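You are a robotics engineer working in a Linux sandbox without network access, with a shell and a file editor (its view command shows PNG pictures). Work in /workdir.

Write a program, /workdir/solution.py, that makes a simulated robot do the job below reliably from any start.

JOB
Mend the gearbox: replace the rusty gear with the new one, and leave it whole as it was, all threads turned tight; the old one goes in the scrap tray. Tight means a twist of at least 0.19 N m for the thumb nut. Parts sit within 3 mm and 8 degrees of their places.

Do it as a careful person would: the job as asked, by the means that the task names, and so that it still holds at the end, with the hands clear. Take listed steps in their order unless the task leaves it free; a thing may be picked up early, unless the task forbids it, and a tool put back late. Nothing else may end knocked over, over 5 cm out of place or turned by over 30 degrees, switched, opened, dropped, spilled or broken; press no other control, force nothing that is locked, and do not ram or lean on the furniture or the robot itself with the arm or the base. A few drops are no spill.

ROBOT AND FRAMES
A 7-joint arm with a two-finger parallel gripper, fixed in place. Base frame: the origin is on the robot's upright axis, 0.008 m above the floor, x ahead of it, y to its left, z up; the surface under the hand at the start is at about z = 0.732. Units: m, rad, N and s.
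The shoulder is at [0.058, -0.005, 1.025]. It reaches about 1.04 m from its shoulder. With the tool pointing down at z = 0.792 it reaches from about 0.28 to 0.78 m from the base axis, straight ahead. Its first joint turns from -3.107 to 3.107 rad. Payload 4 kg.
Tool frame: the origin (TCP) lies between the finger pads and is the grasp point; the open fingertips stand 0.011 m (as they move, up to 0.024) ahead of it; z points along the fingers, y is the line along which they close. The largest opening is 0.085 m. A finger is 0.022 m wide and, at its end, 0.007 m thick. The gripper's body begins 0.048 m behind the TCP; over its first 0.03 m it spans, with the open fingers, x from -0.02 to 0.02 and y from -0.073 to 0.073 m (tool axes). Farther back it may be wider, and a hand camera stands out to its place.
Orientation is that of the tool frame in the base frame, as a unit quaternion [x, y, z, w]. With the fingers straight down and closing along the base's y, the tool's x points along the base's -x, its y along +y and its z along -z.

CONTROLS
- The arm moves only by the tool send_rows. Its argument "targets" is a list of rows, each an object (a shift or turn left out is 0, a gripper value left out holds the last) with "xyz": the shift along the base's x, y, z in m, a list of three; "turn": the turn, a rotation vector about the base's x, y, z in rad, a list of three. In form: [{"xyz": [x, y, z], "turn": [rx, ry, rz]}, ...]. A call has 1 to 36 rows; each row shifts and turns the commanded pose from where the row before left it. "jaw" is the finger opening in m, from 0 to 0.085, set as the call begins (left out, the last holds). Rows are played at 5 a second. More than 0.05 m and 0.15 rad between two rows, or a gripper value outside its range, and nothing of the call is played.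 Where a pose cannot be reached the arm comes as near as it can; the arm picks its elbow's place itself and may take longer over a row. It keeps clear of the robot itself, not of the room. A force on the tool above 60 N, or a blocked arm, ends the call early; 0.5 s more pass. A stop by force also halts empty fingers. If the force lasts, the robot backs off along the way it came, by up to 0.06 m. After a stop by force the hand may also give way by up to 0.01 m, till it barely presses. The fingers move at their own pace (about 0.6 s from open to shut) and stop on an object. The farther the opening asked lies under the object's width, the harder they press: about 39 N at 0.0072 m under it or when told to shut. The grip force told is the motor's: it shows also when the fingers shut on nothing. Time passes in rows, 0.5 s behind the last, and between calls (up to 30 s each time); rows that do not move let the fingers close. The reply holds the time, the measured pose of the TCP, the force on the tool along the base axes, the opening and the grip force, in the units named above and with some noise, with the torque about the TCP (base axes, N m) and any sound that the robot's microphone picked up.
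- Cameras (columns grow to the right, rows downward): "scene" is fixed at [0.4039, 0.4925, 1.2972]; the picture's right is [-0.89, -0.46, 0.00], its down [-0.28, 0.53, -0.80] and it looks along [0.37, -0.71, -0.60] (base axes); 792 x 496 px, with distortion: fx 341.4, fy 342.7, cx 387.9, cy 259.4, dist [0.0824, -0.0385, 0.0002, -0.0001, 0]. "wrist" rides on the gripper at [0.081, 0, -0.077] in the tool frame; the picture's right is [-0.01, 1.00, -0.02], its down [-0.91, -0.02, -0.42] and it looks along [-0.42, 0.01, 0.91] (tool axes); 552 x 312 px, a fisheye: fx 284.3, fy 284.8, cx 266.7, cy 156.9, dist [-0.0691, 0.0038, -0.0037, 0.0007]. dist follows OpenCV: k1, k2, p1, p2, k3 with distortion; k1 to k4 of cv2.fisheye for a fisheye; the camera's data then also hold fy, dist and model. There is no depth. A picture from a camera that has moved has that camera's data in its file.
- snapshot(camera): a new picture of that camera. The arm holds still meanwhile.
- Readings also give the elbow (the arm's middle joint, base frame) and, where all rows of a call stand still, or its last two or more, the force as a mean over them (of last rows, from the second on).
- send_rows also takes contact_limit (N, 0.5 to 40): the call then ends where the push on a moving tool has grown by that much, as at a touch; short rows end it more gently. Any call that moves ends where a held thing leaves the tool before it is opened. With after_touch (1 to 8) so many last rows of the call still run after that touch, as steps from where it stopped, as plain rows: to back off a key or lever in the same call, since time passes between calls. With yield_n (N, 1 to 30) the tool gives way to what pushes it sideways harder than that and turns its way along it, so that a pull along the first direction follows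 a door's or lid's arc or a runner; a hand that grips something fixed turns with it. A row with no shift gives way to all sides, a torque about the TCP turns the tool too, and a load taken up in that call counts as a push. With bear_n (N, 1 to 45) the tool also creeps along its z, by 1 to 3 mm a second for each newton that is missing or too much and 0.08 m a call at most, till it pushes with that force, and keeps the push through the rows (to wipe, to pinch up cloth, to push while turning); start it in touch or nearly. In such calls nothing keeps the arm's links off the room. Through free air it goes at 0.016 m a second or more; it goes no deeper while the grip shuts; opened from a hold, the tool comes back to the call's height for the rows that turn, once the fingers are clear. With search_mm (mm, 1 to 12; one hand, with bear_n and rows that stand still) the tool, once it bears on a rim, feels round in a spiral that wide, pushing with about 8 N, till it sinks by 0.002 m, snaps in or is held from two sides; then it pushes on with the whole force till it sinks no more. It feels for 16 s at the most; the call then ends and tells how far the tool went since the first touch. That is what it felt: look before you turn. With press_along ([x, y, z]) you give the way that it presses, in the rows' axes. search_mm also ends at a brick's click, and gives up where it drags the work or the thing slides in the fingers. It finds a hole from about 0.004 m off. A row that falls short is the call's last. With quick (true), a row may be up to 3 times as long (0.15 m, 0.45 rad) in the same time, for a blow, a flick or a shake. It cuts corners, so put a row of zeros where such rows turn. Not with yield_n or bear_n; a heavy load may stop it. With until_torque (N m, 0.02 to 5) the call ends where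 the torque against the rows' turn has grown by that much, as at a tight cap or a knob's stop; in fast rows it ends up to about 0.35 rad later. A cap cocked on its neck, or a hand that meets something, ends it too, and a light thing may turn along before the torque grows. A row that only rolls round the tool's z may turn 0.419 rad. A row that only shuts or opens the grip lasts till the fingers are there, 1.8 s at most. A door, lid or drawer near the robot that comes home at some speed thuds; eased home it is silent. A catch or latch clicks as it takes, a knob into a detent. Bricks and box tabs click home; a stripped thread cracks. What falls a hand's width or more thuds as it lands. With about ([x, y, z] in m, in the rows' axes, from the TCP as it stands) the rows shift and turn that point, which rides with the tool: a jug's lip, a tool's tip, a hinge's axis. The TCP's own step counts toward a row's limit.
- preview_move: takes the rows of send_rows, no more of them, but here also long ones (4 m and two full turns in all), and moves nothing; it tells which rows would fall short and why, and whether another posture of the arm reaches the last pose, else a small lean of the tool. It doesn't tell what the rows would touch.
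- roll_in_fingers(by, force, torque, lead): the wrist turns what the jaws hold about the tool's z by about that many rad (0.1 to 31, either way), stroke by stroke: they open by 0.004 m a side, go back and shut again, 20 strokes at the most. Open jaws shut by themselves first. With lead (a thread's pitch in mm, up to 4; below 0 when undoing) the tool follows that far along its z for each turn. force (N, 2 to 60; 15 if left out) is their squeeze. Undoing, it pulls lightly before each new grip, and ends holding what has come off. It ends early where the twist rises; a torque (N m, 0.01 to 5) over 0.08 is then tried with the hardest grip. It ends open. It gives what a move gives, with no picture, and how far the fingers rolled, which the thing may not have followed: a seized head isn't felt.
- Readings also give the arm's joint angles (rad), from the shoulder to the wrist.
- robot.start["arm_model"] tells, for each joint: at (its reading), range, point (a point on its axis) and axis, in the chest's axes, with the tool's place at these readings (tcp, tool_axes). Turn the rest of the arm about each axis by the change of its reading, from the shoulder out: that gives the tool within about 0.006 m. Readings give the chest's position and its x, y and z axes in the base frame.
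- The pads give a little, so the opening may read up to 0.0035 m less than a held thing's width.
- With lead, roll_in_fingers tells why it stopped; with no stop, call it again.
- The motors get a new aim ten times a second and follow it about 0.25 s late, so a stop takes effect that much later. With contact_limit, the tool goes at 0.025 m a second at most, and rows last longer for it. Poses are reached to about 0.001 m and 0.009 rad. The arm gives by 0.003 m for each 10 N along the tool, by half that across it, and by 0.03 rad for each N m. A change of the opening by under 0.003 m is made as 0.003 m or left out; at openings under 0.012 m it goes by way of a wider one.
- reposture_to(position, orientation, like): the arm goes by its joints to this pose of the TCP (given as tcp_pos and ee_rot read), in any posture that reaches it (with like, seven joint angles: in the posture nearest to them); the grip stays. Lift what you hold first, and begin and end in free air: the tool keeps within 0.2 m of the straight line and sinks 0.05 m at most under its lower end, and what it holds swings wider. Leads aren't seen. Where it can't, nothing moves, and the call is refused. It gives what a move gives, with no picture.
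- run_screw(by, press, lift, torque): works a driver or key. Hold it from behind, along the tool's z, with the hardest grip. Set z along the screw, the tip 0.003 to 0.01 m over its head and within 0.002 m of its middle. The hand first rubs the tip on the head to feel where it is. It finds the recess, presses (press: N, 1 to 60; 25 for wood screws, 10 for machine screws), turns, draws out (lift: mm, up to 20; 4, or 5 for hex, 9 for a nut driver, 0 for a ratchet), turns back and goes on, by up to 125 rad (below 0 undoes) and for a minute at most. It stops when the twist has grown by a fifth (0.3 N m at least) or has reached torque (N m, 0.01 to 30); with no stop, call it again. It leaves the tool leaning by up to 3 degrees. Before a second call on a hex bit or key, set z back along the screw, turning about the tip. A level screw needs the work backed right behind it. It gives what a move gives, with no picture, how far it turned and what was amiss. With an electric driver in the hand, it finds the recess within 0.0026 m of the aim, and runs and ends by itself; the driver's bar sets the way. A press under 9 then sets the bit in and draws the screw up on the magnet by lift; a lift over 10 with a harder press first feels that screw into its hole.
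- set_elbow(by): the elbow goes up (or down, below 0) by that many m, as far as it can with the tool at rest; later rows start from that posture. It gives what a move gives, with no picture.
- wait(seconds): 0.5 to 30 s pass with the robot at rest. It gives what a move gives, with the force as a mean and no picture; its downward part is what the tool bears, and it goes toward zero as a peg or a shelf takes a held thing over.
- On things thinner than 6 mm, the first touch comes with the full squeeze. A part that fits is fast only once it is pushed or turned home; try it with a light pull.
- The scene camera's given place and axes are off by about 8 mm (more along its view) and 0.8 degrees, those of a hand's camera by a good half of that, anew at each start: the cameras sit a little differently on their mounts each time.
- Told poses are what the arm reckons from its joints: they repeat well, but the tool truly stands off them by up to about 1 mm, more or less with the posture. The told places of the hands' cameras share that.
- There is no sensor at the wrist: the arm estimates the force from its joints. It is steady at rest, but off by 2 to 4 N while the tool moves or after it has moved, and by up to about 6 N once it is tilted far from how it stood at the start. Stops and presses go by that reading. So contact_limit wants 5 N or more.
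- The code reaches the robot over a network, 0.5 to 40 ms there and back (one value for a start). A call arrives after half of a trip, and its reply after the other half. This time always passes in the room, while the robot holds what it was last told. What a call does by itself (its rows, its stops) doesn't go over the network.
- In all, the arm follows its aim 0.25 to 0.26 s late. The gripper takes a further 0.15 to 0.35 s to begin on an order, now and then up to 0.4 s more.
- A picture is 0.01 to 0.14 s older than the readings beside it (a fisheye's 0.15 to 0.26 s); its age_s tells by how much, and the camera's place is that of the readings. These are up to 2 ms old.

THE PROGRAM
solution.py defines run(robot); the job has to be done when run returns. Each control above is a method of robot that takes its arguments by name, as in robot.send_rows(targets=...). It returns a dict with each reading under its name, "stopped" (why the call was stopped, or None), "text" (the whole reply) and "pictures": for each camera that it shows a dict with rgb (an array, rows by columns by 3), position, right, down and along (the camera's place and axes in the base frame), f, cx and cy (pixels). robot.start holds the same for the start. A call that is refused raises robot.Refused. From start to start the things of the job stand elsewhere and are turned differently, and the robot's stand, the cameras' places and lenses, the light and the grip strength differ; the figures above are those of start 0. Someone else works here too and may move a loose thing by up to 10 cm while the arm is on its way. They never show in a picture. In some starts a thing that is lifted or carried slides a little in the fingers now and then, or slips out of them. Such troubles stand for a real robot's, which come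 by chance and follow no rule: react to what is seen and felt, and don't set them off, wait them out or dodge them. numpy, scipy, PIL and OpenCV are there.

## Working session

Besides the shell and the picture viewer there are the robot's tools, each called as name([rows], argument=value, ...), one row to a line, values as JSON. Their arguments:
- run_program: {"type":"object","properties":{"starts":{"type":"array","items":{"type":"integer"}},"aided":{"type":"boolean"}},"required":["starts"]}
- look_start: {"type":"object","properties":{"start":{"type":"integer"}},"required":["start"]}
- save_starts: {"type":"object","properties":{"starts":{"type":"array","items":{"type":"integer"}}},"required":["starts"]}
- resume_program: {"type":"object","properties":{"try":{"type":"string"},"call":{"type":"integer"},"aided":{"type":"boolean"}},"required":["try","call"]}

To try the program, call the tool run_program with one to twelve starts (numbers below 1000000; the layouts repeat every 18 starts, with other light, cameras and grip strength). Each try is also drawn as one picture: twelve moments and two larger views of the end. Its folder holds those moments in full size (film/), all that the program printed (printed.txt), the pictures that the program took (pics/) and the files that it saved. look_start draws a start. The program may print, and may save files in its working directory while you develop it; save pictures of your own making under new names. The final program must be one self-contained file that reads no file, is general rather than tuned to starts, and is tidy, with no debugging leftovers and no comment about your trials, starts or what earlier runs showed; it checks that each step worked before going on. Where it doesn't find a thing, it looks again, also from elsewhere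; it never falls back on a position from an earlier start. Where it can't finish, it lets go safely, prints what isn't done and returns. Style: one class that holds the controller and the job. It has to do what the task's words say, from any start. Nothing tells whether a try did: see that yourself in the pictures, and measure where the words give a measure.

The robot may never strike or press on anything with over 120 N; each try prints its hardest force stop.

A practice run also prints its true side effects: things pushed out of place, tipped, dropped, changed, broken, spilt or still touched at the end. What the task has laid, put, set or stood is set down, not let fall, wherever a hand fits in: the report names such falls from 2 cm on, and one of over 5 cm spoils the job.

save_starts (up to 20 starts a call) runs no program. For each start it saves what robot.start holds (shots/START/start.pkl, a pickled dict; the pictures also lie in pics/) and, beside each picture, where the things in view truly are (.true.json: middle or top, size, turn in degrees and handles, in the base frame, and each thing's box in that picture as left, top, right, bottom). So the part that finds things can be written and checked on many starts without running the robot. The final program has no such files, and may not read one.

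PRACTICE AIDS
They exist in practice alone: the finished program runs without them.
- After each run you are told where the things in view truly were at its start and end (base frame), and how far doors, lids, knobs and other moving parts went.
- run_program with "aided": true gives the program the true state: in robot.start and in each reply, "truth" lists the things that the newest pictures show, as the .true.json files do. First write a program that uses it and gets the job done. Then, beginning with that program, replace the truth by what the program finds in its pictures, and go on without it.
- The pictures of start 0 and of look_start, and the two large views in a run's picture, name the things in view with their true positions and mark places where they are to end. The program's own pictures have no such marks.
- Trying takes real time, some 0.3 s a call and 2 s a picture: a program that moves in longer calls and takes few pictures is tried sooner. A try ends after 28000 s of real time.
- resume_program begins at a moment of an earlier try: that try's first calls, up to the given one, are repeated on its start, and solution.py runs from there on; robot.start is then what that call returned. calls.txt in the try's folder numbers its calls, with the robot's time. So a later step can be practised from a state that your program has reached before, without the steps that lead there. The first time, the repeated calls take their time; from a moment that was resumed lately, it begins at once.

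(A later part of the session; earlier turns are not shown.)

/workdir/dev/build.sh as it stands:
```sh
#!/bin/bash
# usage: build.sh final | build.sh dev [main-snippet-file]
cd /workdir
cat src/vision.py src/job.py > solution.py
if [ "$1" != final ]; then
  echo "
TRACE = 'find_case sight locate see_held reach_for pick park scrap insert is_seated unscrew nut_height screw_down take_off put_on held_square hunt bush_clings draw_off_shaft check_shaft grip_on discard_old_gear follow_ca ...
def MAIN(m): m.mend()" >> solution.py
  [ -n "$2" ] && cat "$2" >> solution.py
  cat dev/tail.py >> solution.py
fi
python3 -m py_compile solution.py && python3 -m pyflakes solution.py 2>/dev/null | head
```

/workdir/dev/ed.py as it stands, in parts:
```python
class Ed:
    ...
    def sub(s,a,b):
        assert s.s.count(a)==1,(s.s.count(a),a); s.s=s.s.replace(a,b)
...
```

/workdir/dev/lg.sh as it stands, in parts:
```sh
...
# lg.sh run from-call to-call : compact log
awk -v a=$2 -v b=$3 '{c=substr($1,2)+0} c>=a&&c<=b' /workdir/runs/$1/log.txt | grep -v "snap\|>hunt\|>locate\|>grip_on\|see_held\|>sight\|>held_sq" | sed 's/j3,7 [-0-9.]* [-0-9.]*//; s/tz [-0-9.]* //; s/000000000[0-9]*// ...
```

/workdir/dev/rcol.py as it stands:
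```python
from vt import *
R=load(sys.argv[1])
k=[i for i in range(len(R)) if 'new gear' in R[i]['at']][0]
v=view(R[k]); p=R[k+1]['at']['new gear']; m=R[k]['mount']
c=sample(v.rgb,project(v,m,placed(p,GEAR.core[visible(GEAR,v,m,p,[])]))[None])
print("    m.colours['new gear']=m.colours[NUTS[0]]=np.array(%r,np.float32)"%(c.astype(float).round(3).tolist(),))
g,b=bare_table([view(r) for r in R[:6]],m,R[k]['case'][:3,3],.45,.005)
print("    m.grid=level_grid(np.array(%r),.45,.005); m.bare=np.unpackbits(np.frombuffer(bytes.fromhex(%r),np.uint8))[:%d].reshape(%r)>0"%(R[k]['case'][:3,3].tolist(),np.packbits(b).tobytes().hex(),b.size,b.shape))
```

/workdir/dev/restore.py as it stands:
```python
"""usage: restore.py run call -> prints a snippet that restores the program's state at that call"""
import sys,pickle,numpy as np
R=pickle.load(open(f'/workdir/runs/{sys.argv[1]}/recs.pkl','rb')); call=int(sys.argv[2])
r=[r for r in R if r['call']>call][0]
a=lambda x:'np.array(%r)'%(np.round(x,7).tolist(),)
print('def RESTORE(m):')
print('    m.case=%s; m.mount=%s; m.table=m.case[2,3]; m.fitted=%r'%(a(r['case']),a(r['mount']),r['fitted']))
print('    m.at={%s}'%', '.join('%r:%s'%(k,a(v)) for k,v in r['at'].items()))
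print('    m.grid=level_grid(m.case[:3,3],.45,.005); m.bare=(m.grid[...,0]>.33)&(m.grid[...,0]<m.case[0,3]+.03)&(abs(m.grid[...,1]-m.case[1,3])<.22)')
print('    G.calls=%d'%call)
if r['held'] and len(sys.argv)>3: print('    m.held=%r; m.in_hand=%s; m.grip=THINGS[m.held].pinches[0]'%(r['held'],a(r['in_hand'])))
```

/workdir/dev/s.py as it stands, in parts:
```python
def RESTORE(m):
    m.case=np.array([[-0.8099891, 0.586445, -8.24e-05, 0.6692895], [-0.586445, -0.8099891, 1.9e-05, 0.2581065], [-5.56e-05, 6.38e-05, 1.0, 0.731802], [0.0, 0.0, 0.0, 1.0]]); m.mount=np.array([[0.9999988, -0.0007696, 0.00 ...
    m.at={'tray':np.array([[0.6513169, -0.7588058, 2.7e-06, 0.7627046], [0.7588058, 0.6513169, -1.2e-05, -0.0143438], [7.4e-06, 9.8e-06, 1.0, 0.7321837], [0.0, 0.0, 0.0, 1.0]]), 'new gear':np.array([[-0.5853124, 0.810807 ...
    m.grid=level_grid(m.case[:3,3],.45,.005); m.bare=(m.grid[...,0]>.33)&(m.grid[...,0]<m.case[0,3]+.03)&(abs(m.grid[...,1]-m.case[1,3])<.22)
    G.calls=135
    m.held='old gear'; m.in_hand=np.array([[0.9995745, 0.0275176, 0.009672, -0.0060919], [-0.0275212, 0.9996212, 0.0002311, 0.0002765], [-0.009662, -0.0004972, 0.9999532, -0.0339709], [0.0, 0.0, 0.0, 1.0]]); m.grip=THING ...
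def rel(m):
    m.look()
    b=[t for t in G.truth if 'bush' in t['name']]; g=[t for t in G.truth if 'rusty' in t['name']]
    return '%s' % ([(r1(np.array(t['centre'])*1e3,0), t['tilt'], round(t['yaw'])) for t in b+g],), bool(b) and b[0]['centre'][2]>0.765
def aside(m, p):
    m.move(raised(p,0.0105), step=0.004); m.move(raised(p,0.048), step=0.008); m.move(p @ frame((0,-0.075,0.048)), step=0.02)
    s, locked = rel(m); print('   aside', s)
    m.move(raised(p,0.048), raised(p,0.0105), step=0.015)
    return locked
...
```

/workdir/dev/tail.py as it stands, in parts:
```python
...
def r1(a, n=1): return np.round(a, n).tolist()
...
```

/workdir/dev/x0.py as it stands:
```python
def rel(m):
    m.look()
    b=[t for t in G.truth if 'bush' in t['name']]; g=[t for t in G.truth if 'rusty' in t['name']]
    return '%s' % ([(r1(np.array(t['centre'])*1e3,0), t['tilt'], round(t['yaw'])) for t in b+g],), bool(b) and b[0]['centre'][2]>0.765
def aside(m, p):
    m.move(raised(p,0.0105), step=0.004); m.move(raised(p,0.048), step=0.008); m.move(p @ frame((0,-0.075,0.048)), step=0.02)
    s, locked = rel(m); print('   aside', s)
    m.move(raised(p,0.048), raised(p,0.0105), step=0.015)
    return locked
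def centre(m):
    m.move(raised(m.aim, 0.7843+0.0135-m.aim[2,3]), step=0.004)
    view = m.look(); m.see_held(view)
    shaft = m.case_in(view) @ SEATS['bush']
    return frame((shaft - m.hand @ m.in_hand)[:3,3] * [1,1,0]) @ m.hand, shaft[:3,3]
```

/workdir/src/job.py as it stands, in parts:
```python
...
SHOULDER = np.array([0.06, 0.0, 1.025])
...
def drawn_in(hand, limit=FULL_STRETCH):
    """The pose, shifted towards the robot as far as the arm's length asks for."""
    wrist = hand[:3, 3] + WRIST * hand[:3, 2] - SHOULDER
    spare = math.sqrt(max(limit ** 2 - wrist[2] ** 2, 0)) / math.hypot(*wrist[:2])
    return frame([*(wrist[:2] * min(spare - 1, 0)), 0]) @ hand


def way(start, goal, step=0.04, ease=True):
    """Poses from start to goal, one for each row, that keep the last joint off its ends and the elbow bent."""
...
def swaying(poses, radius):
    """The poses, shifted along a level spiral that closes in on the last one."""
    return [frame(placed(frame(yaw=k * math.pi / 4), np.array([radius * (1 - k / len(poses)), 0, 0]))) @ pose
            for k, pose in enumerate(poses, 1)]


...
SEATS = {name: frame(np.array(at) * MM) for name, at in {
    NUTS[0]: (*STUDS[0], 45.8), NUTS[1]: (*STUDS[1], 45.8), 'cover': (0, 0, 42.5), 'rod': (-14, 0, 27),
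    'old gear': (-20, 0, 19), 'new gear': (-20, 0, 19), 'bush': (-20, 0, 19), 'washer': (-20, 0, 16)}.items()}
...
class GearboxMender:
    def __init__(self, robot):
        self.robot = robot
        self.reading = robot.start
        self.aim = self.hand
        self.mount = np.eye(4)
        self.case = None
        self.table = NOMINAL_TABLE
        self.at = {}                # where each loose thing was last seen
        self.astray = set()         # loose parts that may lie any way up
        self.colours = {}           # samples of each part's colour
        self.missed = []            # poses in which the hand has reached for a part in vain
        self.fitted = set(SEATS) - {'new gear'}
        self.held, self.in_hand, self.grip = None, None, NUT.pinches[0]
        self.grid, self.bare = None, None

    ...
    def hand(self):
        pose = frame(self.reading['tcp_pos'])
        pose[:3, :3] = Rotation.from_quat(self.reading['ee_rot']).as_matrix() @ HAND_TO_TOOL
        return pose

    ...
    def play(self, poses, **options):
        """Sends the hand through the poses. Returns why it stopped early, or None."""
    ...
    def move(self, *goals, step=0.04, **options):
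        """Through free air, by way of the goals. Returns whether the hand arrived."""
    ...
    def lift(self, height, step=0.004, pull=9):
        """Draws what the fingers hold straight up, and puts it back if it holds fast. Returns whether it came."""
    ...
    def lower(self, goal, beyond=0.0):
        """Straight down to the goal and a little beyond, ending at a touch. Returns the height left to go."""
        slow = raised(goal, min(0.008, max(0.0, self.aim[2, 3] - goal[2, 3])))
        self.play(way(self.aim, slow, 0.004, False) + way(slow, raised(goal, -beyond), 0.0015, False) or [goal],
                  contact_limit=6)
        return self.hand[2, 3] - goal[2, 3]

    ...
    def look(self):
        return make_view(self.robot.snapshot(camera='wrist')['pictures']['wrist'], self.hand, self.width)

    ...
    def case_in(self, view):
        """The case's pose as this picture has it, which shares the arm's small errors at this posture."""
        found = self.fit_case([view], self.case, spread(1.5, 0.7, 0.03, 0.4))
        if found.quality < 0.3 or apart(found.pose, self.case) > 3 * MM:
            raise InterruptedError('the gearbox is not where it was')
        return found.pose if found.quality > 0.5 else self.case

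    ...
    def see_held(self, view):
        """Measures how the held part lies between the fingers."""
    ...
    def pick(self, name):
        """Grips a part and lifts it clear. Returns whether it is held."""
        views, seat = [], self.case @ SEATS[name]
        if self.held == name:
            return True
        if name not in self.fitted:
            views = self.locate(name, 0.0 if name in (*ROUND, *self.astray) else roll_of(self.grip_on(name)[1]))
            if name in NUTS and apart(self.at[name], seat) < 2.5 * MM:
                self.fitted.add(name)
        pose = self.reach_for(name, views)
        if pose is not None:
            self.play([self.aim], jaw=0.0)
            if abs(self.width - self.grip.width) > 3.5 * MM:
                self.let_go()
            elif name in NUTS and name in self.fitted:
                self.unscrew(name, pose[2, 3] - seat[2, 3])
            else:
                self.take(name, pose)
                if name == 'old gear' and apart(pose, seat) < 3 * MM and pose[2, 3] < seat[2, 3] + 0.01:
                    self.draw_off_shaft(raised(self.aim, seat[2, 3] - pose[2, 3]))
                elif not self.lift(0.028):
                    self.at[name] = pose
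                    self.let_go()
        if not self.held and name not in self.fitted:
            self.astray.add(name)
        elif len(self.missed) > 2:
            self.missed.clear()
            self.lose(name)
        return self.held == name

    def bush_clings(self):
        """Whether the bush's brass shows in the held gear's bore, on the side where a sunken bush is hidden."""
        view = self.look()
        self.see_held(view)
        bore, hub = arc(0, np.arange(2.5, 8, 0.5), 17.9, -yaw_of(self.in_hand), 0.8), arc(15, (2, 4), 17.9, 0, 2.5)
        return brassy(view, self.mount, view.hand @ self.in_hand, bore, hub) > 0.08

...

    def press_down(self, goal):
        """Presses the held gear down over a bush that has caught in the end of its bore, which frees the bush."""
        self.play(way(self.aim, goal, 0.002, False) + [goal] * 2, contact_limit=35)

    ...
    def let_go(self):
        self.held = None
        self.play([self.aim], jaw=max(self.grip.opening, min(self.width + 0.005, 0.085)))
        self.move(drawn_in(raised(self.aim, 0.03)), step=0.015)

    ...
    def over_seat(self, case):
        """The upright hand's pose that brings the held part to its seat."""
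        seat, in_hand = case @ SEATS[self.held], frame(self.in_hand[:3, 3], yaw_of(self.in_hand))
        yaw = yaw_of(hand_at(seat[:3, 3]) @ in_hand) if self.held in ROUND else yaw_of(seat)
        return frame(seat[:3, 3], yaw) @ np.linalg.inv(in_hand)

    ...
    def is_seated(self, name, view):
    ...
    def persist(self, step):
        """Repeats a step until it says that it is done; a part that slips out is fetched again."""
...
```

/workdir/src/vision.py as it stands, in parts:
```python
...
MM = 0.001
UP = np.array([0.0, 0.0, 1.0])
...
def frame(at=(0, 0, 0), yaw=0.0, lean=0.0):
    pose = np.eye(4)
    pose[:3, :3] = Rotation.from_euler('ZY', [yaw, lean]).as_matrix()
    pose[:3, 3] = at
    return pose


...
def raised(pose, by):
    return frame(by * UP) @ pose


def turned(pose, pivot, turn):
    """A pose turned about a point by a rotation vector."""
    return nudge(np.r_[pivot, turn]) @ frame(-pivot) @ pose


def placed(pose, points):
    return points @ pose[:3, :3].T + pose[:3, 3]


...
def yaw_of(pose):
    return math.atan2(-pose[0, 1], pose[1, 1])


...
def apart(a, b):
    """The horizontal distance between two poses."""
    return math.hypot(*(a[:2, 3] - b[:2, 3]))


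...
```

resume_program(try="053_start174", call=135, aided=true)

```text
start 174: the program ran to its end; ended at 467 s after 27 calls; force stops 0; side effects: gb gear old is still touched; picture: runs/063_start174/film.png
truly, at the start (base frame, m): gear case middle [0.669, 0.258, 0.763], turned -144.0 degrees; gear middle [0.703, 0.494, 0.75], turned -126.0 degrees; drive pinion middle [0.715, 0.292, 0.772], turned -144.0 degrees; drive slider middle [0.616, 0.22, 0.759], turned -144.0 degrees; slider wiper middle [0.614, 0.219, 0.766], turned -144.0 degrees; gear case cover middle [0.673, 0.261, 0.784], turned -144.0 degrees; thumb nut middle [0.672, 0.322, 0.786], turned -144.0 degrees; thumb nut middle [0.666, 0.194, 0.786], turned -144.0 degrees; scrap tray top [0.762, -0.015, 0.736], turned -41.0 degrees
truly, at the end (base frame, m): gear case middle [0.669, 0.258, 0.763], turned -144.0 degrees; thrust washer middle [0.685, 0.27, 0.75], turned -144.0 degrees; gear bush middle [0.685, 0.27, 0.773], turned -142.0 degrees; gear middle [0.703, 0.494, 0.75], turned -126.0 degrees; drive pinion middle [0.715, 0.292, 0.772], turned -143.0 degrees; drive slider middle [0.616, 0.22, 0.759], turned -144.0 degrees; connecting rod middle [0.491, 0.164, 0.736], turned -146.0 degrees; slider wiper middle [0.614, 0.219, 0.766], turned -144.0 degrees; gear case cover middle [0.478, 0.327, 0.742], turned -129.0 degrees; thumb nut middle [0.589, 0.357, 0.74], turned 74.0 degrees; thumb nut middle [0.683, 0.113, 0.74], turned -37.0 degrees; rusty gear middle [0.685, 0.269, 0.783], turned -143.0 degrees; scrap tray top [0.762, -0.015, 0.736], turned -41.0 degrees; gear board middle [0.655, 0.515, 0.741], turned -101.0 degrees; gearbox leaflet middle [0.954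, 0.291, 0.865], turned -78.0 degrees; scrap tray middle [0.762, -0.015, 0.745], turned -41.0 degrees
   peak [0.2, -1.7, -0.8] [0.19, -0.09, -0.31] [([685.0, 271.0, 782.0], 10, -143)]
0.18 0 [([685.0, 270.0, 769.0], 3, -142), ([685.0, 270.0, 783.0], 1, -143)]
   peak [-1.5, 2.3, -0.5] [-0.08, 0.03, -0.37] [([685.0, 270.0, 768.0], 3, -143), ([684.0, 272.0, 783.0], 14, -143)]
0.25 0 [([685.0, 270.0, 770.0], 4, -142), ([685.0, 270.0, 783.0], 1, -143)]
   peak [-2.0, 3.0, 0.4] [-0.06, 0.18, -0.24] [([685.0, 270.0, 769.0], 4, -144), ([684.0, 272.0, 784.0], 14, -143)]
0.25 0 [([685.0, 270.0, 771.0], 4, -142), ([685.0, 270.0, 783.0], 1, -143)]
   peak [-3.7, 2.1, 0.1] [0.13, -0.04, -0.46] [([685.0, 270.0, 769.0], 3, -144), ([684.0, 272.0, 783.0], 17, -143)]
0.32 0 [([685.0, 270.0, 771.0], 5, -143), ([684.0, 270.0, 783.0], 1, -143)]
   peak [-1.2, 1.0, 0.9] [0.29, 0.08, -0.24] [([685.0, 270.0, 770.0], 4, -143), ([683.0, 272.0, 784.0], 18, -143)]
0.32 0 [([685.0, 270.0, 771.0], 5, -141), ([685.0, 271.0, 782.0], 1, -143)]
   aside [([641.0, 329.0, 810.0], 5, -141), ([641.0, 329.0, 821.0], 1, -143)]
sim 467.2 real 168 calls 162
```

```bash
cd /workdir; grep -n '<bush_clings\|>draw_off' runs/053_start167/log.txt; C=$(grep '<bush_clings False' runs/053_start167/log.txt | head -1 | sed 's/^\[\([0-9]*\).*/\1/'); echo $C; python3 dev/restore.py 053_start167 $C held > dev/r167.py
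cat > dev/x1.py <<'E'
def MAIN(m):
    RESTORE(m)
    low = m.aim; z = None
    view = m.look(); m.see_held(view)
    z = [t['centre'][2] for t in G.truth if 'bush' in t['name']][0]
    off = (m.case_in(view) @ SEATS['bush'] - m.hand @ m.in_hand)[:3,3] * [1,1,0]
    print('off', r1(off @ m.hand[:3,:3] * 1e3, 2))
    mid = frame(off + 2*MM*UP) @ m.hand
    for dx,dy,n in ((0,0,4),(0,-0.7,2),(0.7,0,2),(-0.7,0,2),(0,0.7,2),(-0.7,0.7,2),(0,-1.4,2),(1.4,0,2),(-1.4,0,2),(0,1.4,2),(-1,1,2),(1,1,2),(1,-1,2),(-1,-1,2)):
        p = mid @ frame((dx*MM,dy*MM,0))
        for k in range(n):
            m.move(p, step=0.004); F = np.array(m.reading['contact_force']) @ m.hand[:3,:3]
            m.move(raised(p,0.0105), raised(mid,0.0105), step=0.004)
            s = rel(m)[0]; up = [t['centre'][2] > z+0.004 for t in G.truth if 'bush' in t['name']]
            gap = m.lower(mid); print((dx,dy), r1(F[:2]), '%.1f'%(gap*1e3), end='; ')
            if gap > 0.0017 or any(up):
                print('STOP', s); aside(m, mid)
                if any(t['centre'][2] > z+0.004 for t in G.truth if 'bush' in t['name']): return
                m.lower(mid)
E
cat dev/r167.py dev/x0.py dev/x1.py > dev/s.py; dev/build.sh dev dev/s.py
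```

```text
259:[124 369]   >draw_off_shaft [] old gear
271:[126 371]    <bush_clings True
281:[128 376]    <bush_clings True
291:[130 382]    <bush_clings False
130
```

resume_program(try="053_start167", call=130, aided=true)

```text
start 167: the program ran to its end; ended at 401 s after 14 calls; force stops 0; side effects: gb gear old is still touched; picture: runs/064_start167/film.png
truly, at the start (base frame, m): gear case middle [0.629, 0.26, 0.772], turned -50.0 degrees; gear middle [0.685, 0.55, 0.76], turned -46.0 degrees; drive pinion middle [0.593, 0.304, 0.781], turned -50.0 degrees; drive slider middle [0.671, 0.211, 0.769], turned -50.0 degrees; gear case cover middle [0.626, 0.264, 0.793], turned -50.0 degrees; thumb nut middle [0.565, 0.259, 0.795], turned -50.0 degrees; thumb nut middle [0.693, 0.262, 0.795], turned -50.0 degrees; scrap tray top [0.724, -0.007, 0.746], turned -91.0 degrees; scrap tray middle [0.724, -0.007, 0.754], turned -91.0 degrees
truly, at the end (base frame, m): gear case middle [0.629, 0.261, 0.772], turned -50.0 degrees; thrust washer middle [0.617, 0.276, 0.759], turned -47.0 degrees; gear bush middle [0.617, 0.276, 0.781], turned -52.0 degrees; gear middle [0.685, 0.55, 0.76], turned -46.0 degrees; drive pinion middle [0.593, 0.304, 0.781], turned -50.0 degrees; drive slider middle [0.671, 0.211, 0.769], turned -50.0 degrees; connecting rod middle [0.59, 0.075, 0.746], turned -67.0 degrees; slider wiper middle [0.672, 0.209, 0.776], turned -50.0 degrees; gear case cover middle [0.49, 0.428, 0.751], turned -29.0 degrees; thumb nut middle [0.54, 0.171, 0.749], turned 152.0 degrees; thumb nut middle [0.494, 0.227, 0.749], turned 169.0 degrees; rusty gear middle [0.617, 0.276, 0.793], turned -50.0 degrees; scrap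 tray top [0.724, -0.007, 0.746], turned -91.0 degrees; gear board middle [0.672, 0.541, 0.75], turned -75.0 degrees; scrap tray middle [0.724, -0.007, 0.754], turned -91.0 degrees; gearbox leaflet middle [0.944, 0.332, 0.875], turned -91.0 degrees
off [-0.64, -0.98, -0.0]
(0, 0) [-0.3, 0.1] 0.2; (0, 0) [0.6, -1.3] 0.0; STOP [([616.0, 276.0, 782.0], 0, -52), ([616.0, 276.0, 794.0], 0, -50)]
   aside [([559.0, 228.0, 819.0], 0, -52), ([559.0, 227.0, 831.0], 0, -50)]
sim 400.8 real 42 calls 144
```

```bash
cd /workdir; cat > dev/x1.py <<'E'
def MAIN(m):
    RESTORE(m)
    view = m.look(); m.see_held(view)
    z = [t['centre'][2] for t in G.truth if 'bush' in t['name']][0]
    off = (m.case_in(view) @ SEATS['bush'] - m.hand @ m.in_hand)[:3,3] * [1,1,0]
    mid = frame(off + 2*MM*UP) @ m.hand
    for k in range(16):
        m.move(mid, step=0.004)
        m.play([raised(mid,0.018)]*2)
        s = rel(m)[0]; up = [t['centre'][2] > z+0.004 for t in G.truth if 'bush' in t['name']]
        gap = m.lower(mid); print('%.1f'%(gap*1e3), end='; ')
        if gap > 0.0017 or any(up):
            print('STOP', s); aside(m, mid)
            if any(t['centre'][2] > z+0.004 for t in G.truth if 'bush' in t['name']): return
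            m.lower(mid)
E
cat dev/r167.py dev/x0.py dev/x1.py > dev/s.py; dev/build.sh dev dev/s.py
```

```text
(no output)
```

resume_program(try="053_start167", call=130, aided=true)

```text
start 167: the program ran to its end; ended at 400 s after 14 calls; force stops 0; side effects: gb gear old is still touched; picture: runs/065_start167/film.png
truly, at the start (base frame, m): gear case middle [0.629, 0.26, 0.772], turned -50.0 degrees; gear middle [0.685, 0.55, 0.76], turned -46.0 degrees; drive pinion middle [0.593, 0.304, 0.781], turned -50.0 degrees; drive slider middle [0.671, 0.211, 0.769], turned -50.0 degrees; gear case cover middle [0.626, 0.264, 0.793], turned -50.0 degrees; thumb nut middle [0.565, 0.259, 0.795], turned -50.0 degrees; thumb nut middle [0.693, 0.262, 0.795], turned -50.0 degrees; scrap tray top [0.724, -0.007, 0.746], turned -91.0 degrees; scrap tray middle [0.724, -0.007, 0.754], turned -91.0 degrees
truly, at the end (base frame, m): gear case middle [0.629, 0.261, 0.772], turned -50.0 degrees; thrust washer middle [0.617, 0.276, 0.759], turned -47.0 degrees; gear bush middle [0.617, 0.276, 0.781], turned -50.0 degrees; gear middle [0.685, 0.55, 0.76], turned -46.0 degrees; drive pinion middle [0.593, 0.304, 0.781], turned -50.0 degrees; drive slider middle [0.671, 0.211, 0.769], turned -50.0 degrees; connecting rod middle [0.59, 0.075, 0.746], turned -67.0 degrees; slider wiper middle [0.672, 0.209, 0.776], turned -50.0 degrees; gear case cover middle [0.49, 0.428, 0.751], turned -29.0 degrees; thumb nut middle [0.54, 0.171, 0.749], turned 152.0 degrees; thumb nut middle [0.494, 0.227, 0.749], turned 169.0 degrees; rusty gear middle [0.616, 0.276, 0.793], turned -50.0 degrees; scrap tray top [0.724, -0.007, 0.746], turned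 -91.0 degrees; gear board middle [0.672, 0.541, 0.75], turned -75.0 degrees; scrap tray middle [0.724, -0.007, 0.754], turned -91.0 degrees; gearbox leaflet middle [0.944, 0.332, 0.875], turned -91.0 degrees
0.9; 0.8; STOP [([616.0, 276.0, 788.0], 0, -50), ([615.0, 276.0, 801.0], 0, -50)]
   aside [([559.0, 228.0, 819.0], 0, -50), ([559.0, 228.0, 831.0], 0, -50)]
sim 399.9 real 42 calls 144
```

```bash
cd /workdir; cat > dev/x1.py <<'E'
def MAIN(m):
    RESTORE(m)
    view = m.look(); m.see_held(view)
    Z = lambda key: [t['centre'][2] for t in G.truth if key in t['name']]
    z = Z('bush')[0]; l0 = 19 - (Z('rusty')[0]-z)*1e3
    off = (m.case_in(view) @ SEATS['bush'] - m.hand @ m.in_hand)[:3,3] * [1,1,0]
    base = frame(off) @ m.hand
    L = lambda l, dx=0, dy=0: raised(base, (l0-l)*MM) @ frame((dx*MM,dy*MM,0))
    def check(tag):
        m.move(L(8), step=0.004); m.play([m.aim]*6); m.move(L(5.5), step=0.004); s=rel(m)[0]; print(tag, s)
        return any(b > z+0.0017 for b in Z('bush'))
    print('l0', l0, z)
    if check('dwell') or check('reverse'): return
    for l in (4,2.5,1):
        m.move(L(l), step=0.004)
        if check('out to %s'%l): return
    for d in ((1.5,0),(0,1.5),(-1.5,0),(0,-1.5)):
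        m.move(L(7,*d), L(4,*d), L(4), step=0.004)
        if check('side %s'%(d,)): return
    for l in (-1,-3):
        m.move(L(l), step=0.004)
        if check('out to %s'%l): return
E
cat dev/r167.py dev/x0.py dev/x1.py > dev/s.py; dev/build.sh dev dev/s.py
```

```text
(no output)
```

resume_program(try="053_start167", call=130, aided=true)

```text
start 167: the program ran to its end; ended at 392 s after 9 calls; force stops 0; side effects: gb gear old is still touched; picture: runs/066_start167/film.png
truly, at the start (base frame, m): gear case middle [0.629, 0.26, 0.772], turned -50.0 degrees; gear middle [0.685, 0.55, 0.76], turned -46.0 degrees; drive pinion middle [0.593, 0.304, 0.781], turned -50.0 degrees; drive slider middle [0.671, 0.211, 0.769], turned -50.0 degrees; gear case cover middle [0.626, 0.264, 0.793], turned -50.0 degrees; thumb nut middle [0.565, 0.259, 0.795], turned -50.0 degrees; thumb nut middle [0.693, 0.262, 0.795], turned -50.0 degrees; scrap tray top [0.724, -0.007, 0.746], turned -91.0 degrees; scrap tray middle [0.724, -0.007, 0.754], turned -91.0 degrees
truly, at the end (base frame, m): gear case middle [0.629, 0.261, 0.772], turned -50.0 degrees; thrust washer middle [0.617, 0.276, 0.759], turned -47.0 degrees; gear bush middle [0.616, 0.276, 0.773], turned -50.0 degrees; gear middle [0.685, 0.55, 0.76], turned -46.0 degrees; drive pinion middle [0.593, 0.304, 0.781], turned -50.0 degrees; drive slider middle [0.671, 0.211, 0.769], turned -50.0 degrees; connecting rod middle [0.59, 0.075, 0.746], turned -67.0 degrees; slider wiper middle [0.672, 0.209, 0.776], turned -50.0 degrees; gear case cover middle [0.49, 0.428, 0.751], turned -29.0 degrees; thumb nut middle [0.54, 0.171, 0.749], turned 152.0 degrees; thumb nut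 middle [0.494, 0.227, 0.749], turned 169.0 degrees; rusty gear middle [0.616, 0.276, 0.784], turned -50.0 degrees; scrap tray top [0.724, -0.007, 0.746], turned -91.0 degrees; gear board middle [0.672, 0.541, 0.75], turned -75.0 degrees; scrap tray middle [0.724, -0.007, 0.754], turned -91.0 degrees; gearbox leaflet middle [0.944, 0.332, 0.875], turned -91.0 degrees
l0 8.999999999999991 0.771
dwell [([617.0, 276.0, 771.0], 0, -50), ([616.0, 276.0, 784.0], 0, -50)]
reverse [([616.0, 276.0, 773.0], 0, -50), ([616.0, 276.0, 784.0], 0, -50)]
sim 391.7 real 24 calls 139
```

```bash
cd /workdir/runs; for d in 01[0-9]_* 02[0-9]_* 03[01]_*; do [ -f $d/log.txt ] || continue; grep -q '>scrap' $d/log.txt || continue; echo -n "$d rock=$(grep -c 'swing\|rocking' $d/solution.py) cl=$(grep -c '<bush_clings' $d/log.txt) "; grep -A4 ">is_seated \['bush'\]" $d/log.txt | grep '<is_seated' | awk '{printf substr($NF,1,1)}'; echo " $(grep -c 'HUNT bush' $d/log.txt) $(grep -m1 stopped $d/printed.txt | cut -c1-60)"; done; sed -n '/def draw_off_shaft/,/def let_go/p' ../dev/job_026.py
```

```text
016_start0 rock=0 cl=0  0 
016_start10 rock=0 cl=0  0 
016_start14 rock=0 cl=0  0 
016_start16 rock=0 cl=0  0 
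016_start2 rock=0 cl=0  0 
016_start3 rock=0 cl=0  0 stopped: the new gear could not be gripped. Not done: put th
016_start5 rock=0 cl=0  0 
016_start7 rock=0 cl=0  0 
021_start0 rock=0 cl=5 T 0 
021_start1 rock=0 cl=3 T 0 
021_start11 rock=0 cl=4 T 0 
021_start4 rock=0 cl=1  0 stopped: the old gear could not be set into the tray. Not do
021_start6 rock=0 cl=2 T 0 
021_start8 rock=0 cl=3  0 stopped: the old gear could not be set into the tray. Not do
021_start9 rock=0 cl=4 T 0 
026_start13 rock=0 cl=2  0 stopped: the old gear is not to be seen. Not done: put the r
026_start2 rock=0 cl=1  0 stopped: the old gear is not to be seen. Not done: put the r
026_start3 rock=0 cl=1 T 0 
026_start7 rock=0 cl=7 T 0 stopped: a step failed too often. Not done: have the first n
027_start15 rock=0 cl=6 T 0 
027_start18 rock=0 cl=1  0 stopped: the old gear could not be set into the tray. Not do
027_start19 rock=0 cl=3 T 0 
027_start20 rock=0 cl=2 T 0 
027_start21 rock=0 cl=1 FFF 0 stopped: a step failed too often. Not done: have the washer 
027_start22 rock=0 cl=2 T 0 
027_start23 rock=0 cl=5 T 0 
027_start24 rock=0 cl=1  0 stopped: the old gear could not be set into the tray. Not do
027_start25 rock=0 cl=7  0 stopped: the old gear could not be set into the tray. Not do
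027_start26 rock=0 cl=3 T 0 
027_start27 rock=0 cl=7 T 0 
027_start28 rock=0 cl=2 T 0 
031_start30 rock=3 cl=1 T 0 stopped: a step failed too often. Not done: put the rusty ge
031_start31 rock=3 cl=4 TT 0 
031_start32 rock=3 cl=3 TT 0 
031_start34 rock=3 cl=2 TT 0 
031_start35 rock=3 cl=3 TT 0 
031_start36 rock=3 cl=1 TT 0 
031_start37 rock=3 cl=6 TT 0 
031_start38 rock=3 cl=5 TT 0 
```

```bash
cd /workdir/runs; grep -n 'bush_clings()' -B12 -A14 027_start24/solution.py | cut -c1-150; for r in 027_start24 027_start18 027_start25 021_start4 021_start8; do echo == $r; grep -A22 '<bush_clings False' $r/log.txt | grep ' send' | sed 's/j3,7 [-0-9.]* [-0-9.]*//; s/tz [-0-9.]* //; s/  */ /g' | cut -c1-150; done; for d in 028_* 029_* 030_*; do echo == $d; cut -c1-160 $d/printed.txt | head -14; done
```

```text
1032-            return sample(view.lab, project(view, self.mount, placed(view.hand @ self.in_hand, top))[None])[0]
1033-
1034-        self.see_held(view)
1035-        bore = colours(np.vstack([radius * far_side for radius in np.arange(2.5, 8, 0.5)]))
1036-        hub = np.median(colours(4 * ring + [15 * MM, 0]), axis=0)
1037-        return ((bore[:, 0] > hub[0] - 8) & (bore[:, 2] > hub[2] + 6)).mean() > 0.08
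1038-
1039-    def shed_bush(self, rise):
1040-        """Holds the gear a little up its shaft till the washer that clings to it has sunk back with the bush."""
1041-        if not self.lift(rise):
1042-            raise RuntimeError('the rusty gear holds fast')
1043-        for _ in range(40):
1044:            if not self.bush_clings():
1045-                return
1046-            self.note(self.robot.wait(seconds=4))
1047-        raise RuntimeError('the bush sticks in the rusty gear')
1048-
1049-    def let_go(self):
1050-        self.held = None
1051-        self.play([self.aim], jaw=max(self.grip.opening, min(self.width + 0.005, 0.085)))
1052-        self.move(drawn_in(raised(self.aim, 0.03)), step=0.015)
1053-
1054-    def free_spot(self, room, inward):
1055-        """The bare place nearest the case that has so much room, in reach with the wrist so far inward of it."""
1056-        free = self.bare.astype(np.uint8)
1057-        cell = self.grid[0, 1, 0] - self.grid[0, 0, 0]
1058-        for body, pose in self.bodies(self.held):
== 027_start24
[125 360] send 8 {'contact_limit': 9} p [664.8, 53.5, 826.6] aimerr [0.4, -0.2, 0.2] f [0.5, -0.4, -3.2] w 0.0301 
[126 364] send 20 {} p [720.4, -199.6, 838.3] aimerr [0.4, 0.1, 0.1] f [1.9, -0.6, -0.6] w 0.0301 
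== 027_start18
[125 354] send 8 {'contact_limit': 9} p [559.9, 53.8, 812.3] aimerr [-0.4, -0.4, -0.1] f [1.2, -1.1, -1.0] w 0.0299 
[126 358] send 19 {} p [551.0, -170.7, 824.0] aimerr [-0.0, -0.5, -0.2] f [-1.3, 0.0, -2.1] w 0.0299 
[128 360] send 5 {} p [551.3, -171.0, 804.2] aimerr [-0.3, -0.7, -0.2] f [-0.8, 0.8, -3.5] w 0.0299 
[129 362] send 16 {'contact_limit': 6} p [552.0, -171.4, 785.5] aimerr [0.4, -1.1, 21.1] f [-1.8, 1.1, -1.3] w 0.0299 stopped in row 7: TOUCH
[130 365] send 9 {} p [552.2, -170.7, 824.3] aimerr [0.6, -0.4, -0.1] f [-0.1, -0.2, -1.2] w 0.0299 
== 027_start25
[138 386] send 8 {'contact_limit': 9} p [609.5, -33.3, 826.2] aimerr [0.1, -0.0, -0.2] f [-1.8, 0.2, -2.8] w 0.03 
[139 390] send 19 {} p [683.5, -259.3, 838.9] aimerr [-0.1, -0.6, -0.4] f [0.0, 0.0, -0.8] w 0.03 
== 021_start4
[124 366] send 18 {} p [467.1, 324.6, 815.8] aimerr [0.8, -0.0, -0.5] f [-1.1, 0.0, -1.4] w 0.03 
[125 368] send 5 {} p [466.8, 324.8, 821.0] aimerr [0.5, 0.2, -0.3] f [-0.1, 0.0, -1.9] w 0.03 
[126 373] send 23 {} p [633.6, 18.5, 832.8] aimerr [0.0, 0.1, -0.2] f [-1.7, -0.9, -1.0] w 0.03 
[128 375] send 5 {} p [632.6, 16.4, 809.7] aimerr [-0.0, -0.1, -0.1] f [-1.5, -1.4, -0.8] w 0.03 
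[129 377] send 16 {'contact_limit': 6} p [633.5, 16.4, 793.7] aimerr [0.9, -0.1, 23.9] f [-1.2, -1.0, 0.0] w 0.03 stopped in row 7: TOUCH
[130 379] send 9 {} p [632.8, 16.6, 828.6] aimerr [0.2, 0.1, -1.2] f [-1.8, 0.2, 0.3] w 0.03 
== 021_start8
[131 395] send 18 {} p [670.8, 25.2, 815.7] aimerr [0.5, 0.4, -0.5] f [-0.4, -0.2, -3.6] w 0.0299 
[132 397] send 5 {} p [671.0, 25.2, 820.8] aimerr [0.7, 0.4, -0.4] f [-0.8, -0.6, -3.5] w 0.0299 
[133 401] send 20 {} p [734.3, -215.0, 833.1] aimerr [0.3, 0.0, -0.7] f [-1.5, 0.4, -1.7] w 0.0299 
[135 403] send 5 {} p [734.0, -213.9, 813.6] aimerr [0.2, 0.4, -0.0] f [-1.2, 0.2, -2.8] w 0.0299 
[136 405] send 16 {'contact_limit': 6} p [734.7, -213.9, 794.3] aimerr [0.9, 0.4, 20.7] f [-2.3, 0.1, -0.6] w 0.0299 stopped in row 8: TOUCH
[137 407] send 9 {} p [734.0, -214.2, 833.5] aimerr [0.2, 0.1, -0.1] f [-1.4, -0.4, -2.4] w 0.0299 
== 028_start18

 0 [0.0, 0.0] up (-99, 0) 25 [-0.2, 0.1, -2.5]; 
 1 [0.2, 0.6] no re-entry (-99, 0) 18 [0.3, 0.0, -0.7]; 
 2 [0.6, 0.3] no re-entry (-99, 0) 18 [-0.7, 0.5, -1.7]; 
 3 [0.3, 0.2] no re-entry (-99, 0) 18 [-0.4, 1.1, -2.4]; 
 4 [-0.5, -0.1] no re-entry (-99, 0) 18 [-0.5, -0.1, -2.0]; 
 5 [0.0, -0.2] no re-entry (-99, 0) 18 [-1.4, -0.3, -1.7]; 
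 6 [0.0, -0.2] no re-entry (-99, 0) 17 [-1.1, -0.6, -0.6]; 
 7 [-1.9, -1.3] no re-entry (-99, 0) 17 [-0.7, -1.7, 1.4]; 
 8 [0.1, 0.2] up (13, 0) 25 [0.9, -0.8, -2.5]; circle0.6 (13, 1) 26 [0.8, -1.4, -2.6]; circle1.2 (13, 1) 26 [-0.1, -1.6, -2.5]; circle1.8 (13, 1) 26 [0.4, -1.7,
 9 [1.5, -0.8] up (13, 0) 25 [-2.4, 0.2, -4.4]; circle0.6 (14, 0) 26 [-2.5, 0.4, -3.5]; circle1.2 (14, 1) 26 [-1.9, 0.8, -2.4]; circle1.8 (13, 1) 25 [-0.4, 1.1,
== 029_start18
start (12, 0, -93) (28, 0, -93); 24 (8, 1, -93) (24, 0, -93); sway1.5 (8, 4, -93) (24, 0, -93); sway3 (8, 2, -94) (25, 0, -93); rock.06 (-99,) (25, 0, -93); sim
== 030_start24

0 up 9 0 / 24; r0.06 -9 / 23; 
1 up 12 0 / 23; r0.06 12 4 / 24; r0.06 12 5 / 23; r0.1 12 4 / 23; r0.1 12 5 / 24; r0.15 13 5 / 22; r0.15 14 3 / 22; sim 420.6 real 166 calls 146
```

```bash
cd /workdir; cat > dev/x1.py <<'E'
def MAIN(m):
    RESTORE(m)
    on_pinion = frame(np.array([-37,0,23.5])*MM)
    m.move(raised(m.aim,0.005), raised(m.over_seat(m.case @ on_pinion), 0.04), step=0.02)
    view = m.look(); m.see_held(view)
    goal = m.over_seat(m.case_in(view) @ on_pinion)
    m.move(raised(goal, 0.038))
    print('touch', m.lower(goal), rel(m)[0])
    for k in range(16):
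        left = m.hand[2,3]-goal[2,3]
        if left < 0.001 or m.reading['contact_force'][2] > 38: break
        to = raised(m.aim, -min(left, 0.004))
        m.play(way(m.aim, to, 0.002, False)+[to]*2)
        print('left %.1f'%((m.hand[2,3]-goal[2,3])*1e3), m.reading['contact_force'], rel(m)[0] if k%2 else '')
    m.play(way(m.aim, raised(m.aim, m.hand[2,3]-m.aim[2,3]), 0.002, False)+[raised(m.aim, m.hand[2,3]-m.aim[2,3])]); print(rel(m)[0])
    m.let_go(); print('let go', rel(m)[0])
E
cat dev/r174b.py dev/x0.py dev/x1.py > dev/s.py; dev/build.sh dev dev/s.py
```

```text
(no output)
```

resume_program(try="053_start174", call=135, aided=true)

```text
start 174: the program ran to its end; ended at 441 s after 25 calls; force stops 0; side effects: none; picture: runs/067_start174/film.png
truly, at the start (base frame, m): gear case middle [0.669, 0.258, 0.763], turned -144.0 degrees; gear middle [0.703, 0.494, 0.75], turned -126.0 degrees; drive pinion middle [0.715, 0.292, 0.772], turned -144.0 degrees; drive slider middle [0.616, 0.22, 0.759], turned -144.0 degrees; slider wiper middle [0.614, 0.219, 0.766], turned -144.0 degrees; gear case cover middle [0.673, 0.261, 0.784], turned -144.0 degrees; thumb nut middle [0.672, 0.322, 0.786], turned -144.0 degrees; thumb nut middle [0.666, 0.194, 0.786], turned -144.0 degrees; scrap tray top [0.762, -0.015, 0.736], turned -41.0 degrees
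truly, at the end (base frame, m): gear case middle [0.669, 0.258, 0.763], turned -144.0 degrees; thrust washer middle [0.685, 0.27, 0.75], turned -144.0 degrees; gear bush middle [0.664, 0.272, 0.755], turned 158.0 degrees; gear middle [0.703, 0.494, 0.75], turned -126.0 degrees; drive pinion middle [0.714, 0.291, 0.772], turned -141.0 degrees; drive slider middle [0.616, 0.22, 0.759], turned -144.0 degrees; connecting rod middle [0.491, 0.164, 0.736], turned -146.0 degrees; slider wiper middle [0.614, 0.219, 0.766], turned -144.0 degrees; gear case cover middle [0.478, 0.327, 0.742], turned -129.0 degrees; thumb nut middle [0.589, 0.357, 0.74], turned 74.0 degrees; thumb nut middle [0.683, 0.113, 0.74], turned -37.0 degrees; rusty gear middle [0.714, 0.291, 0.78], turned -138.0 degrees; scrap tray top [0.762, -0.015, 0.736], turned -41.0 degrees; gearbox leaflet middle [0.954, 0.291, 0.865], turned -78.0 degrees; gear board middle [0.655, 0.515, 0.741], turned -101.0 degrees; scrap tray middle [0.762, -0.015, 0.745], turned -41.0 degrees
touch 0.03301681059450201 [([714.0, 292.0, 802.0], 3, -141), ([715.0, 291.0, 816.0], 1, -141)]
left 32.8 [-0.7, -0.3, 6.5] 
left 32.5 [-1.6, 0.8, 10.0] [([714.0, 292.0, 801.0], 3, -141), ([715.0, 292.0, 815.0], 1, -141)]
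left 32.1 [-2.6, 0.9, 12.9] 
left 31.3 [-2.9, 1.1, 15.8] [([715.0, 293.0, 802.0], 5, -141), ([715.0, 293.0, 814.0], 1, -141)]
left 27.7 [-4.0, 2.5, 18.1] 
left 27.7 [-5.9, 2.1, 22.1] [([715.0, 293.0, 802.0], 6, -141), ([715.0, 293.0, 812.0], 3, -141)]
left 26.2 [-6.9, 1.7, 25.2] 
left 25.9 [-7.5, 1.5, 28.7] [([715.0, 294.0, 801.0], 7, -141), ([715.0, 294.0, 812.0], 2, -141)]
left 25.8 [-9.9, 1.3, 33.6] 
left 25.7 [-11.7, 0.4, 38.6] [([715.0, 294.0, 801.0], 8, -141), ([715.0, 295.0, 812.0], 1, -141)]
[([714.0, 291.0, 802.0], 2, -140), ([714.0, 291.0, 813.0], 0, -141)]
let go [([664.0, 272.0, 755.0], 90, 158), ([714.0, 291.0, 780.0], 10, -138)]
sim 441.4 real 84 calls 160
```

```bash
cd /workdir; cat > dev/x1.py <<'E'
def MAIN(m):
    RESTORE(m)
    seated = frame([0.6814,0.2662,0.7843], yaw_of(m.hand))
    m.move(raised(seated,0.062), raised(seated,0.05), step=0.02)
    print('touch', m.lower(seated), rel(m)[0])
    m.held=None
    m.play([m.aim], jaw=0.038); print('open', rel(m)[0])
    for k in range(3):
        m.play([m.aim]*8); print('wait', rel(m)[0])
E
cat dev/r174b.py dev/x0.py dev/x1.py > dev/s.py; dev/build.sh dev dev/s.py
```

```text
(no output)
```

resume_program(try="053_start174", call=135, aided=true)

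```text
start 174: the program ran to its end; ended at 425 s after 11 calls; force stops 0; side effects: none; picture: runs/068_start174/film.png
truly, at the start (base frame, m): gear case middle [0.669, 0.258, 0.763], turned -144.0 degrees; gear middle [0.703, 0.494, 0.75], turned -126.0 degrees; drive pinion middle [0.715, 0.292, 0.772], turned -144.0 degrees; drive slider middle [0.616, 0.22, 0.759], turned -144.0 degrees; slider wiper middle [0.614, 0.219, 0.766], turned -144.0 degrees; gear case cover middle [0.673, 0.261, 0.784], turned -144.0 degrees; thumb nut middle [0.672, 0.322, 0.786], turned -144.0 degrees; thumb nut middle [0.666, 0.194, 0.786], turned -144.0 degrees; scrap tray top [0.762, -0.015, 0.736], turned -41.0 degrees
truly, at the end (base frame, m): gear case middle [0.669, 0.258, 0.763], turned -144.0 degrees; gear bush middle [0.685, 0.27, 0.761], turned -145.0 degrees; gear middle [0.703, 0.494, 0.75], turned -126.0 degrees; drive pinion middle [0.715, 0.291, 0.772], turned -148.0 degrees; drive slider middle [0.616, 0.22, 0.759], turned -144.0 degrees; connecting rod middle [0.491, 0.164, 0.736], turned -146.0 degrees; slider wiper middle [0.614, 0.219, 0.766], turned -144.0 degrees; gear case cover middle [0.478, 0.327, 0.742], turned -129.0 degrees; thumb nut middle [0.589, 0.357, 0.74], turned 74.0 degrees; thumb nut middle [0.683, 0.113, 0.74], turned -37.0 degrees; rusty gear middle [0.685, 0.271, 0.76], turned -145.0 degrees; scrap tray top [0.762, -0.015, 0.736], turned -41.0 degrees; gear board middle [0.655, 0.515, 0.741], turned -101.0 degrees; gearbox leaflet middle [0.954, 0.291, 0.865], turned -78.0 degrees; scrap tray middle [0.762, -0.015, 0.745], turned -41.0 degrees
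touch 0.01649999999999996 [([685.0, 270.0, 761.0], 1, -142), ([685.0, 270.0, 775.0], 1, -143)]
open [([685.0, 270.0, 761.0], 0, -145), ([685.0, 271.0, 760.0], 0, -145)]
wait [([685.0, 270.0, 761.0], 0, -145), ([685.0, 271.0, 760.0], 0, -145)]
wait [([685.0, 270.0, 761.0], 0, -145), ([685.0, 271.0, 760.0], 0, -145)]
wait [([685.0, 270.0, 761.0], 0, -145), ([685.0, 271.0, 760.0], 0, -145)]
sim 425.3 real 23 calls 146
```

```bash
cd /workdir/dev; python3 - <<'E'
from ed import Ed
s=open('/workdir/src/job.py').read()
a=s.index('    def press_down'); b=s.index('    def let_go')
with Ed('src/job.py') as e:
    e.sub(s[a:b], '''    def bush_sinks(self):
        """Sways the lifted gear till the washer, which clings to it and carries the bush, has sunk back."""
        lifted = self.aim
        for k, sway in enumerate(np.tile([0, 1, 0, 1.5], 6) * MM):
            if not self.bush_clings():
                return True
            easing = k // 6 * 0.5 * MM * np.array([math.cos(2.4 * k), math.sin(2.4 * k), 0])
            self.play(swaying([frame(easing) @ lifted] * 24, sway))
        return False

    def bush_stays(self, free):
        """Rocks the gear off the bush at that pose. A bush that has come along is felt against the shaft, or is seen
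        to be missing from it; then the gear ends over the shaft."""
        mouth, clear = placed(free @ self.in_hand, 2 * MM * UP), raised(free, 0.026)
        self.move(free, step=0.004)
        self.play([turned(free, mouth, 0.07 * (1 - k / 18) * math.sin(k * math.pi / 3) * axis)
                   for axis in np.eye(3)[:2] for k in range(1, 19)])
        side = self.case[:3, 1] * math.copysign(1, self.case[:3, 1] @ (SHOULDER - mouth))
        if self.play(way(free, frame(8 * MM * side) @ free, 0.0008, False), contact_limit=6):
            self.aim = frame(side * (side @ (self.hand - free)[:3, 3])) @ free
            self.move(free, step=0.004)
            return False
        aside = min((clear @ frame((0, y, 0.012)) for y in (-0.075, 0.075)), key=stretch)
        self.move(free, drawn_in(clear), step=0.008)
        self.move(drawn_in(raised(clear, 0.012)), drawn_in(aside), step=0.02)
        if self.is_seated('bush', self.look()) or self.put_backs > 1:
            return True
        self.move(drawn_in(raised(clear, 0.012)), drawn_in(clear), step=0.02)
        return False

    def draw_off_shaft(self, seated):
        """Lifts the rusty gear so that the washer and the bush stay behind; seated is the hand's pose on it at home.

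        A bush that jams in the bore comes loose when the gear is put back on the shaft and let go.
        """
        if not self.lift(max(seated[2, 3] + 0.011 - self.aim[2, 3], MM)):
            raise RuntimeError('the rusty gear holds fast')
        if not (self.bush_sinks() and self.bush_stays(raised(seated, 0.024))) and self.lower(seated) < 0.022:
            gear = self.hand @ self.in_hand
            self.move(turned(self.aim, gear[:3, 3], np.cross(gear[:3, 2], UP)))
            self.let_go()
            self.fitted.add('old gear')
            self.put_backs += 1

''')
    e.sub("apart(pose, seat) < 3 * MM and pose[2, 3] < seat[2, 3] + 0.01:", "apart(pose, seat) < 6 * MM and pose[2, 3] < seat[2, 3] + 0.022:")
    e.sub("""        self.fitted = set(SEATS) - {'new gear'}
""","""        self.put_backs = 0          # how often the rusty gear has had to go back on its shaft
        self.fitted = set(SEATS) - {'new gear'}
""")
E
cd ..; (cd dev; python3 rcol.py 053_start174) > dev/c174.py; head -c 300 dev/c174.py; cat > dev/x1.py <<'E'
def MAIN(m):
    RESTORE(m)
    seated = frame([0.6814,0.2662,0.7843], yaw_of(m.hand))
    m.move(raised(seated,0.062), raised(seated,0.05), step=0.02)
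    m.lower(raised(seated,0.019))
    m.draw_off_shaft(seated)
    print('put backs', m.put_backs, m.held)
    m.persist(m.discard_old_gear); m.persist(m.check_shaft); print(m.put_backs, m.fitted)
E
cat dev/r174b.py dev/c174.py dev/x0.py dev/x1.py > dev/s.py; sed -i 's/bush_clings draw_off_shaft/bush_clings bush_stays draw_off_shaft/' dev/build.sh; dev/build.sh dev dev/s.py
```

```text
    m.colours['new gear']=m.colours[NUTS[0]]=np.array([[[0.259, 0.282, 0.251], [0.233, 0.241, 0.218], [0.251, 0.259, 0.24], [0.214, 0.219, 0.191], [0.223, 0.237, 0.211], [0.221, 0.234, 0.206], [0.254, 0.264, 0.243], [0.229, 0.247, 0.214], [0.24, 0.254, 0.234], [0.242, 0.253, 0.224], [0.219, 0.232, 0
```

resume_program(try="053_start174", call=135, aided=true)

```text
start 174: the program ran to its end; ended at 460 s after 20 calls; force stops 0; side effects: none; picture: runs/069_start174/film.png
truly, at the start (base frame, m): gear case middle [0.669, 0.258, 0.763], turned -144.0 degrees; gear middle [0.703, 0.494, 0.75], turned -126.0 degrees; drive pinion middle [0.715, 0.292, 0.772], turned -144.0 degrees; drive slider middle [0.616, 0.22, 0.759], turned -144.0 degrees; slider wiper middle [0.614, 0.219, 0.766], turned -144.0 degrees; gear case cover middle [0.673, 0.261, 0.784], turned -144.0 degrees; thumb nut middle [0.672, 0.322, 0.786], turned -144.0 degrees; thumb nut middle [0.666, 0.194, 0.786], turned -144.0 degrees; scrap tray top [0.762, -0.015, 0.736], turned -41.0 degrees
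truly, at the end (base frame, m): gear case middle [0.669, 0.258, 0.763], turned -144.0 degrees; thrust washer middle [0.685, 0.27, 0.75], turned -144.0 degrees; gear bush middle [0.685, 0.27, 0.761], turned -144.0 degrees; gear middle [0.703, 0.494, 0.75], turned -126.0 degrees; drive pinion middle [0.715, 0.292, 0.772], turned -143.0 degrees; drive slider middle [0.616, 0.22, 0.759], turned -144.0 degrees; connecting rod middle [0.491, 0.164, 0.736], turned -146.0 degrees; slider wiper middle [0.614, 0.219, 0.766], turned -144.0 degrees; gear case cover middle [0.478, 0.327, 0.742], turned -129.0 degrees; thumb nut middle [0.589, 0.357, 0.74], turned 74.0 degrees; thumb nut middle [0.683, 0.113, 0.74], turned -37.0 degrees; rusty gear middle [0.762, -0.015, 0.745], turned -174.0 degrees; scrap tray top [0.762, -0.015, 0.736], turned -41.0 degrees; gear board middle [0.655, 0.515, 0.741], turned -101.0 degrees; gearbox leaflet middle [0.954, 0.291, 0.865], turned -78.0 degrees; scrap tray middle [0.762, -0.015, 0.745], turned -41.0 degrees
put backs 0 old gear
0 {'washer', 'bush'}
sim 460.1 real 74 calls 155
```

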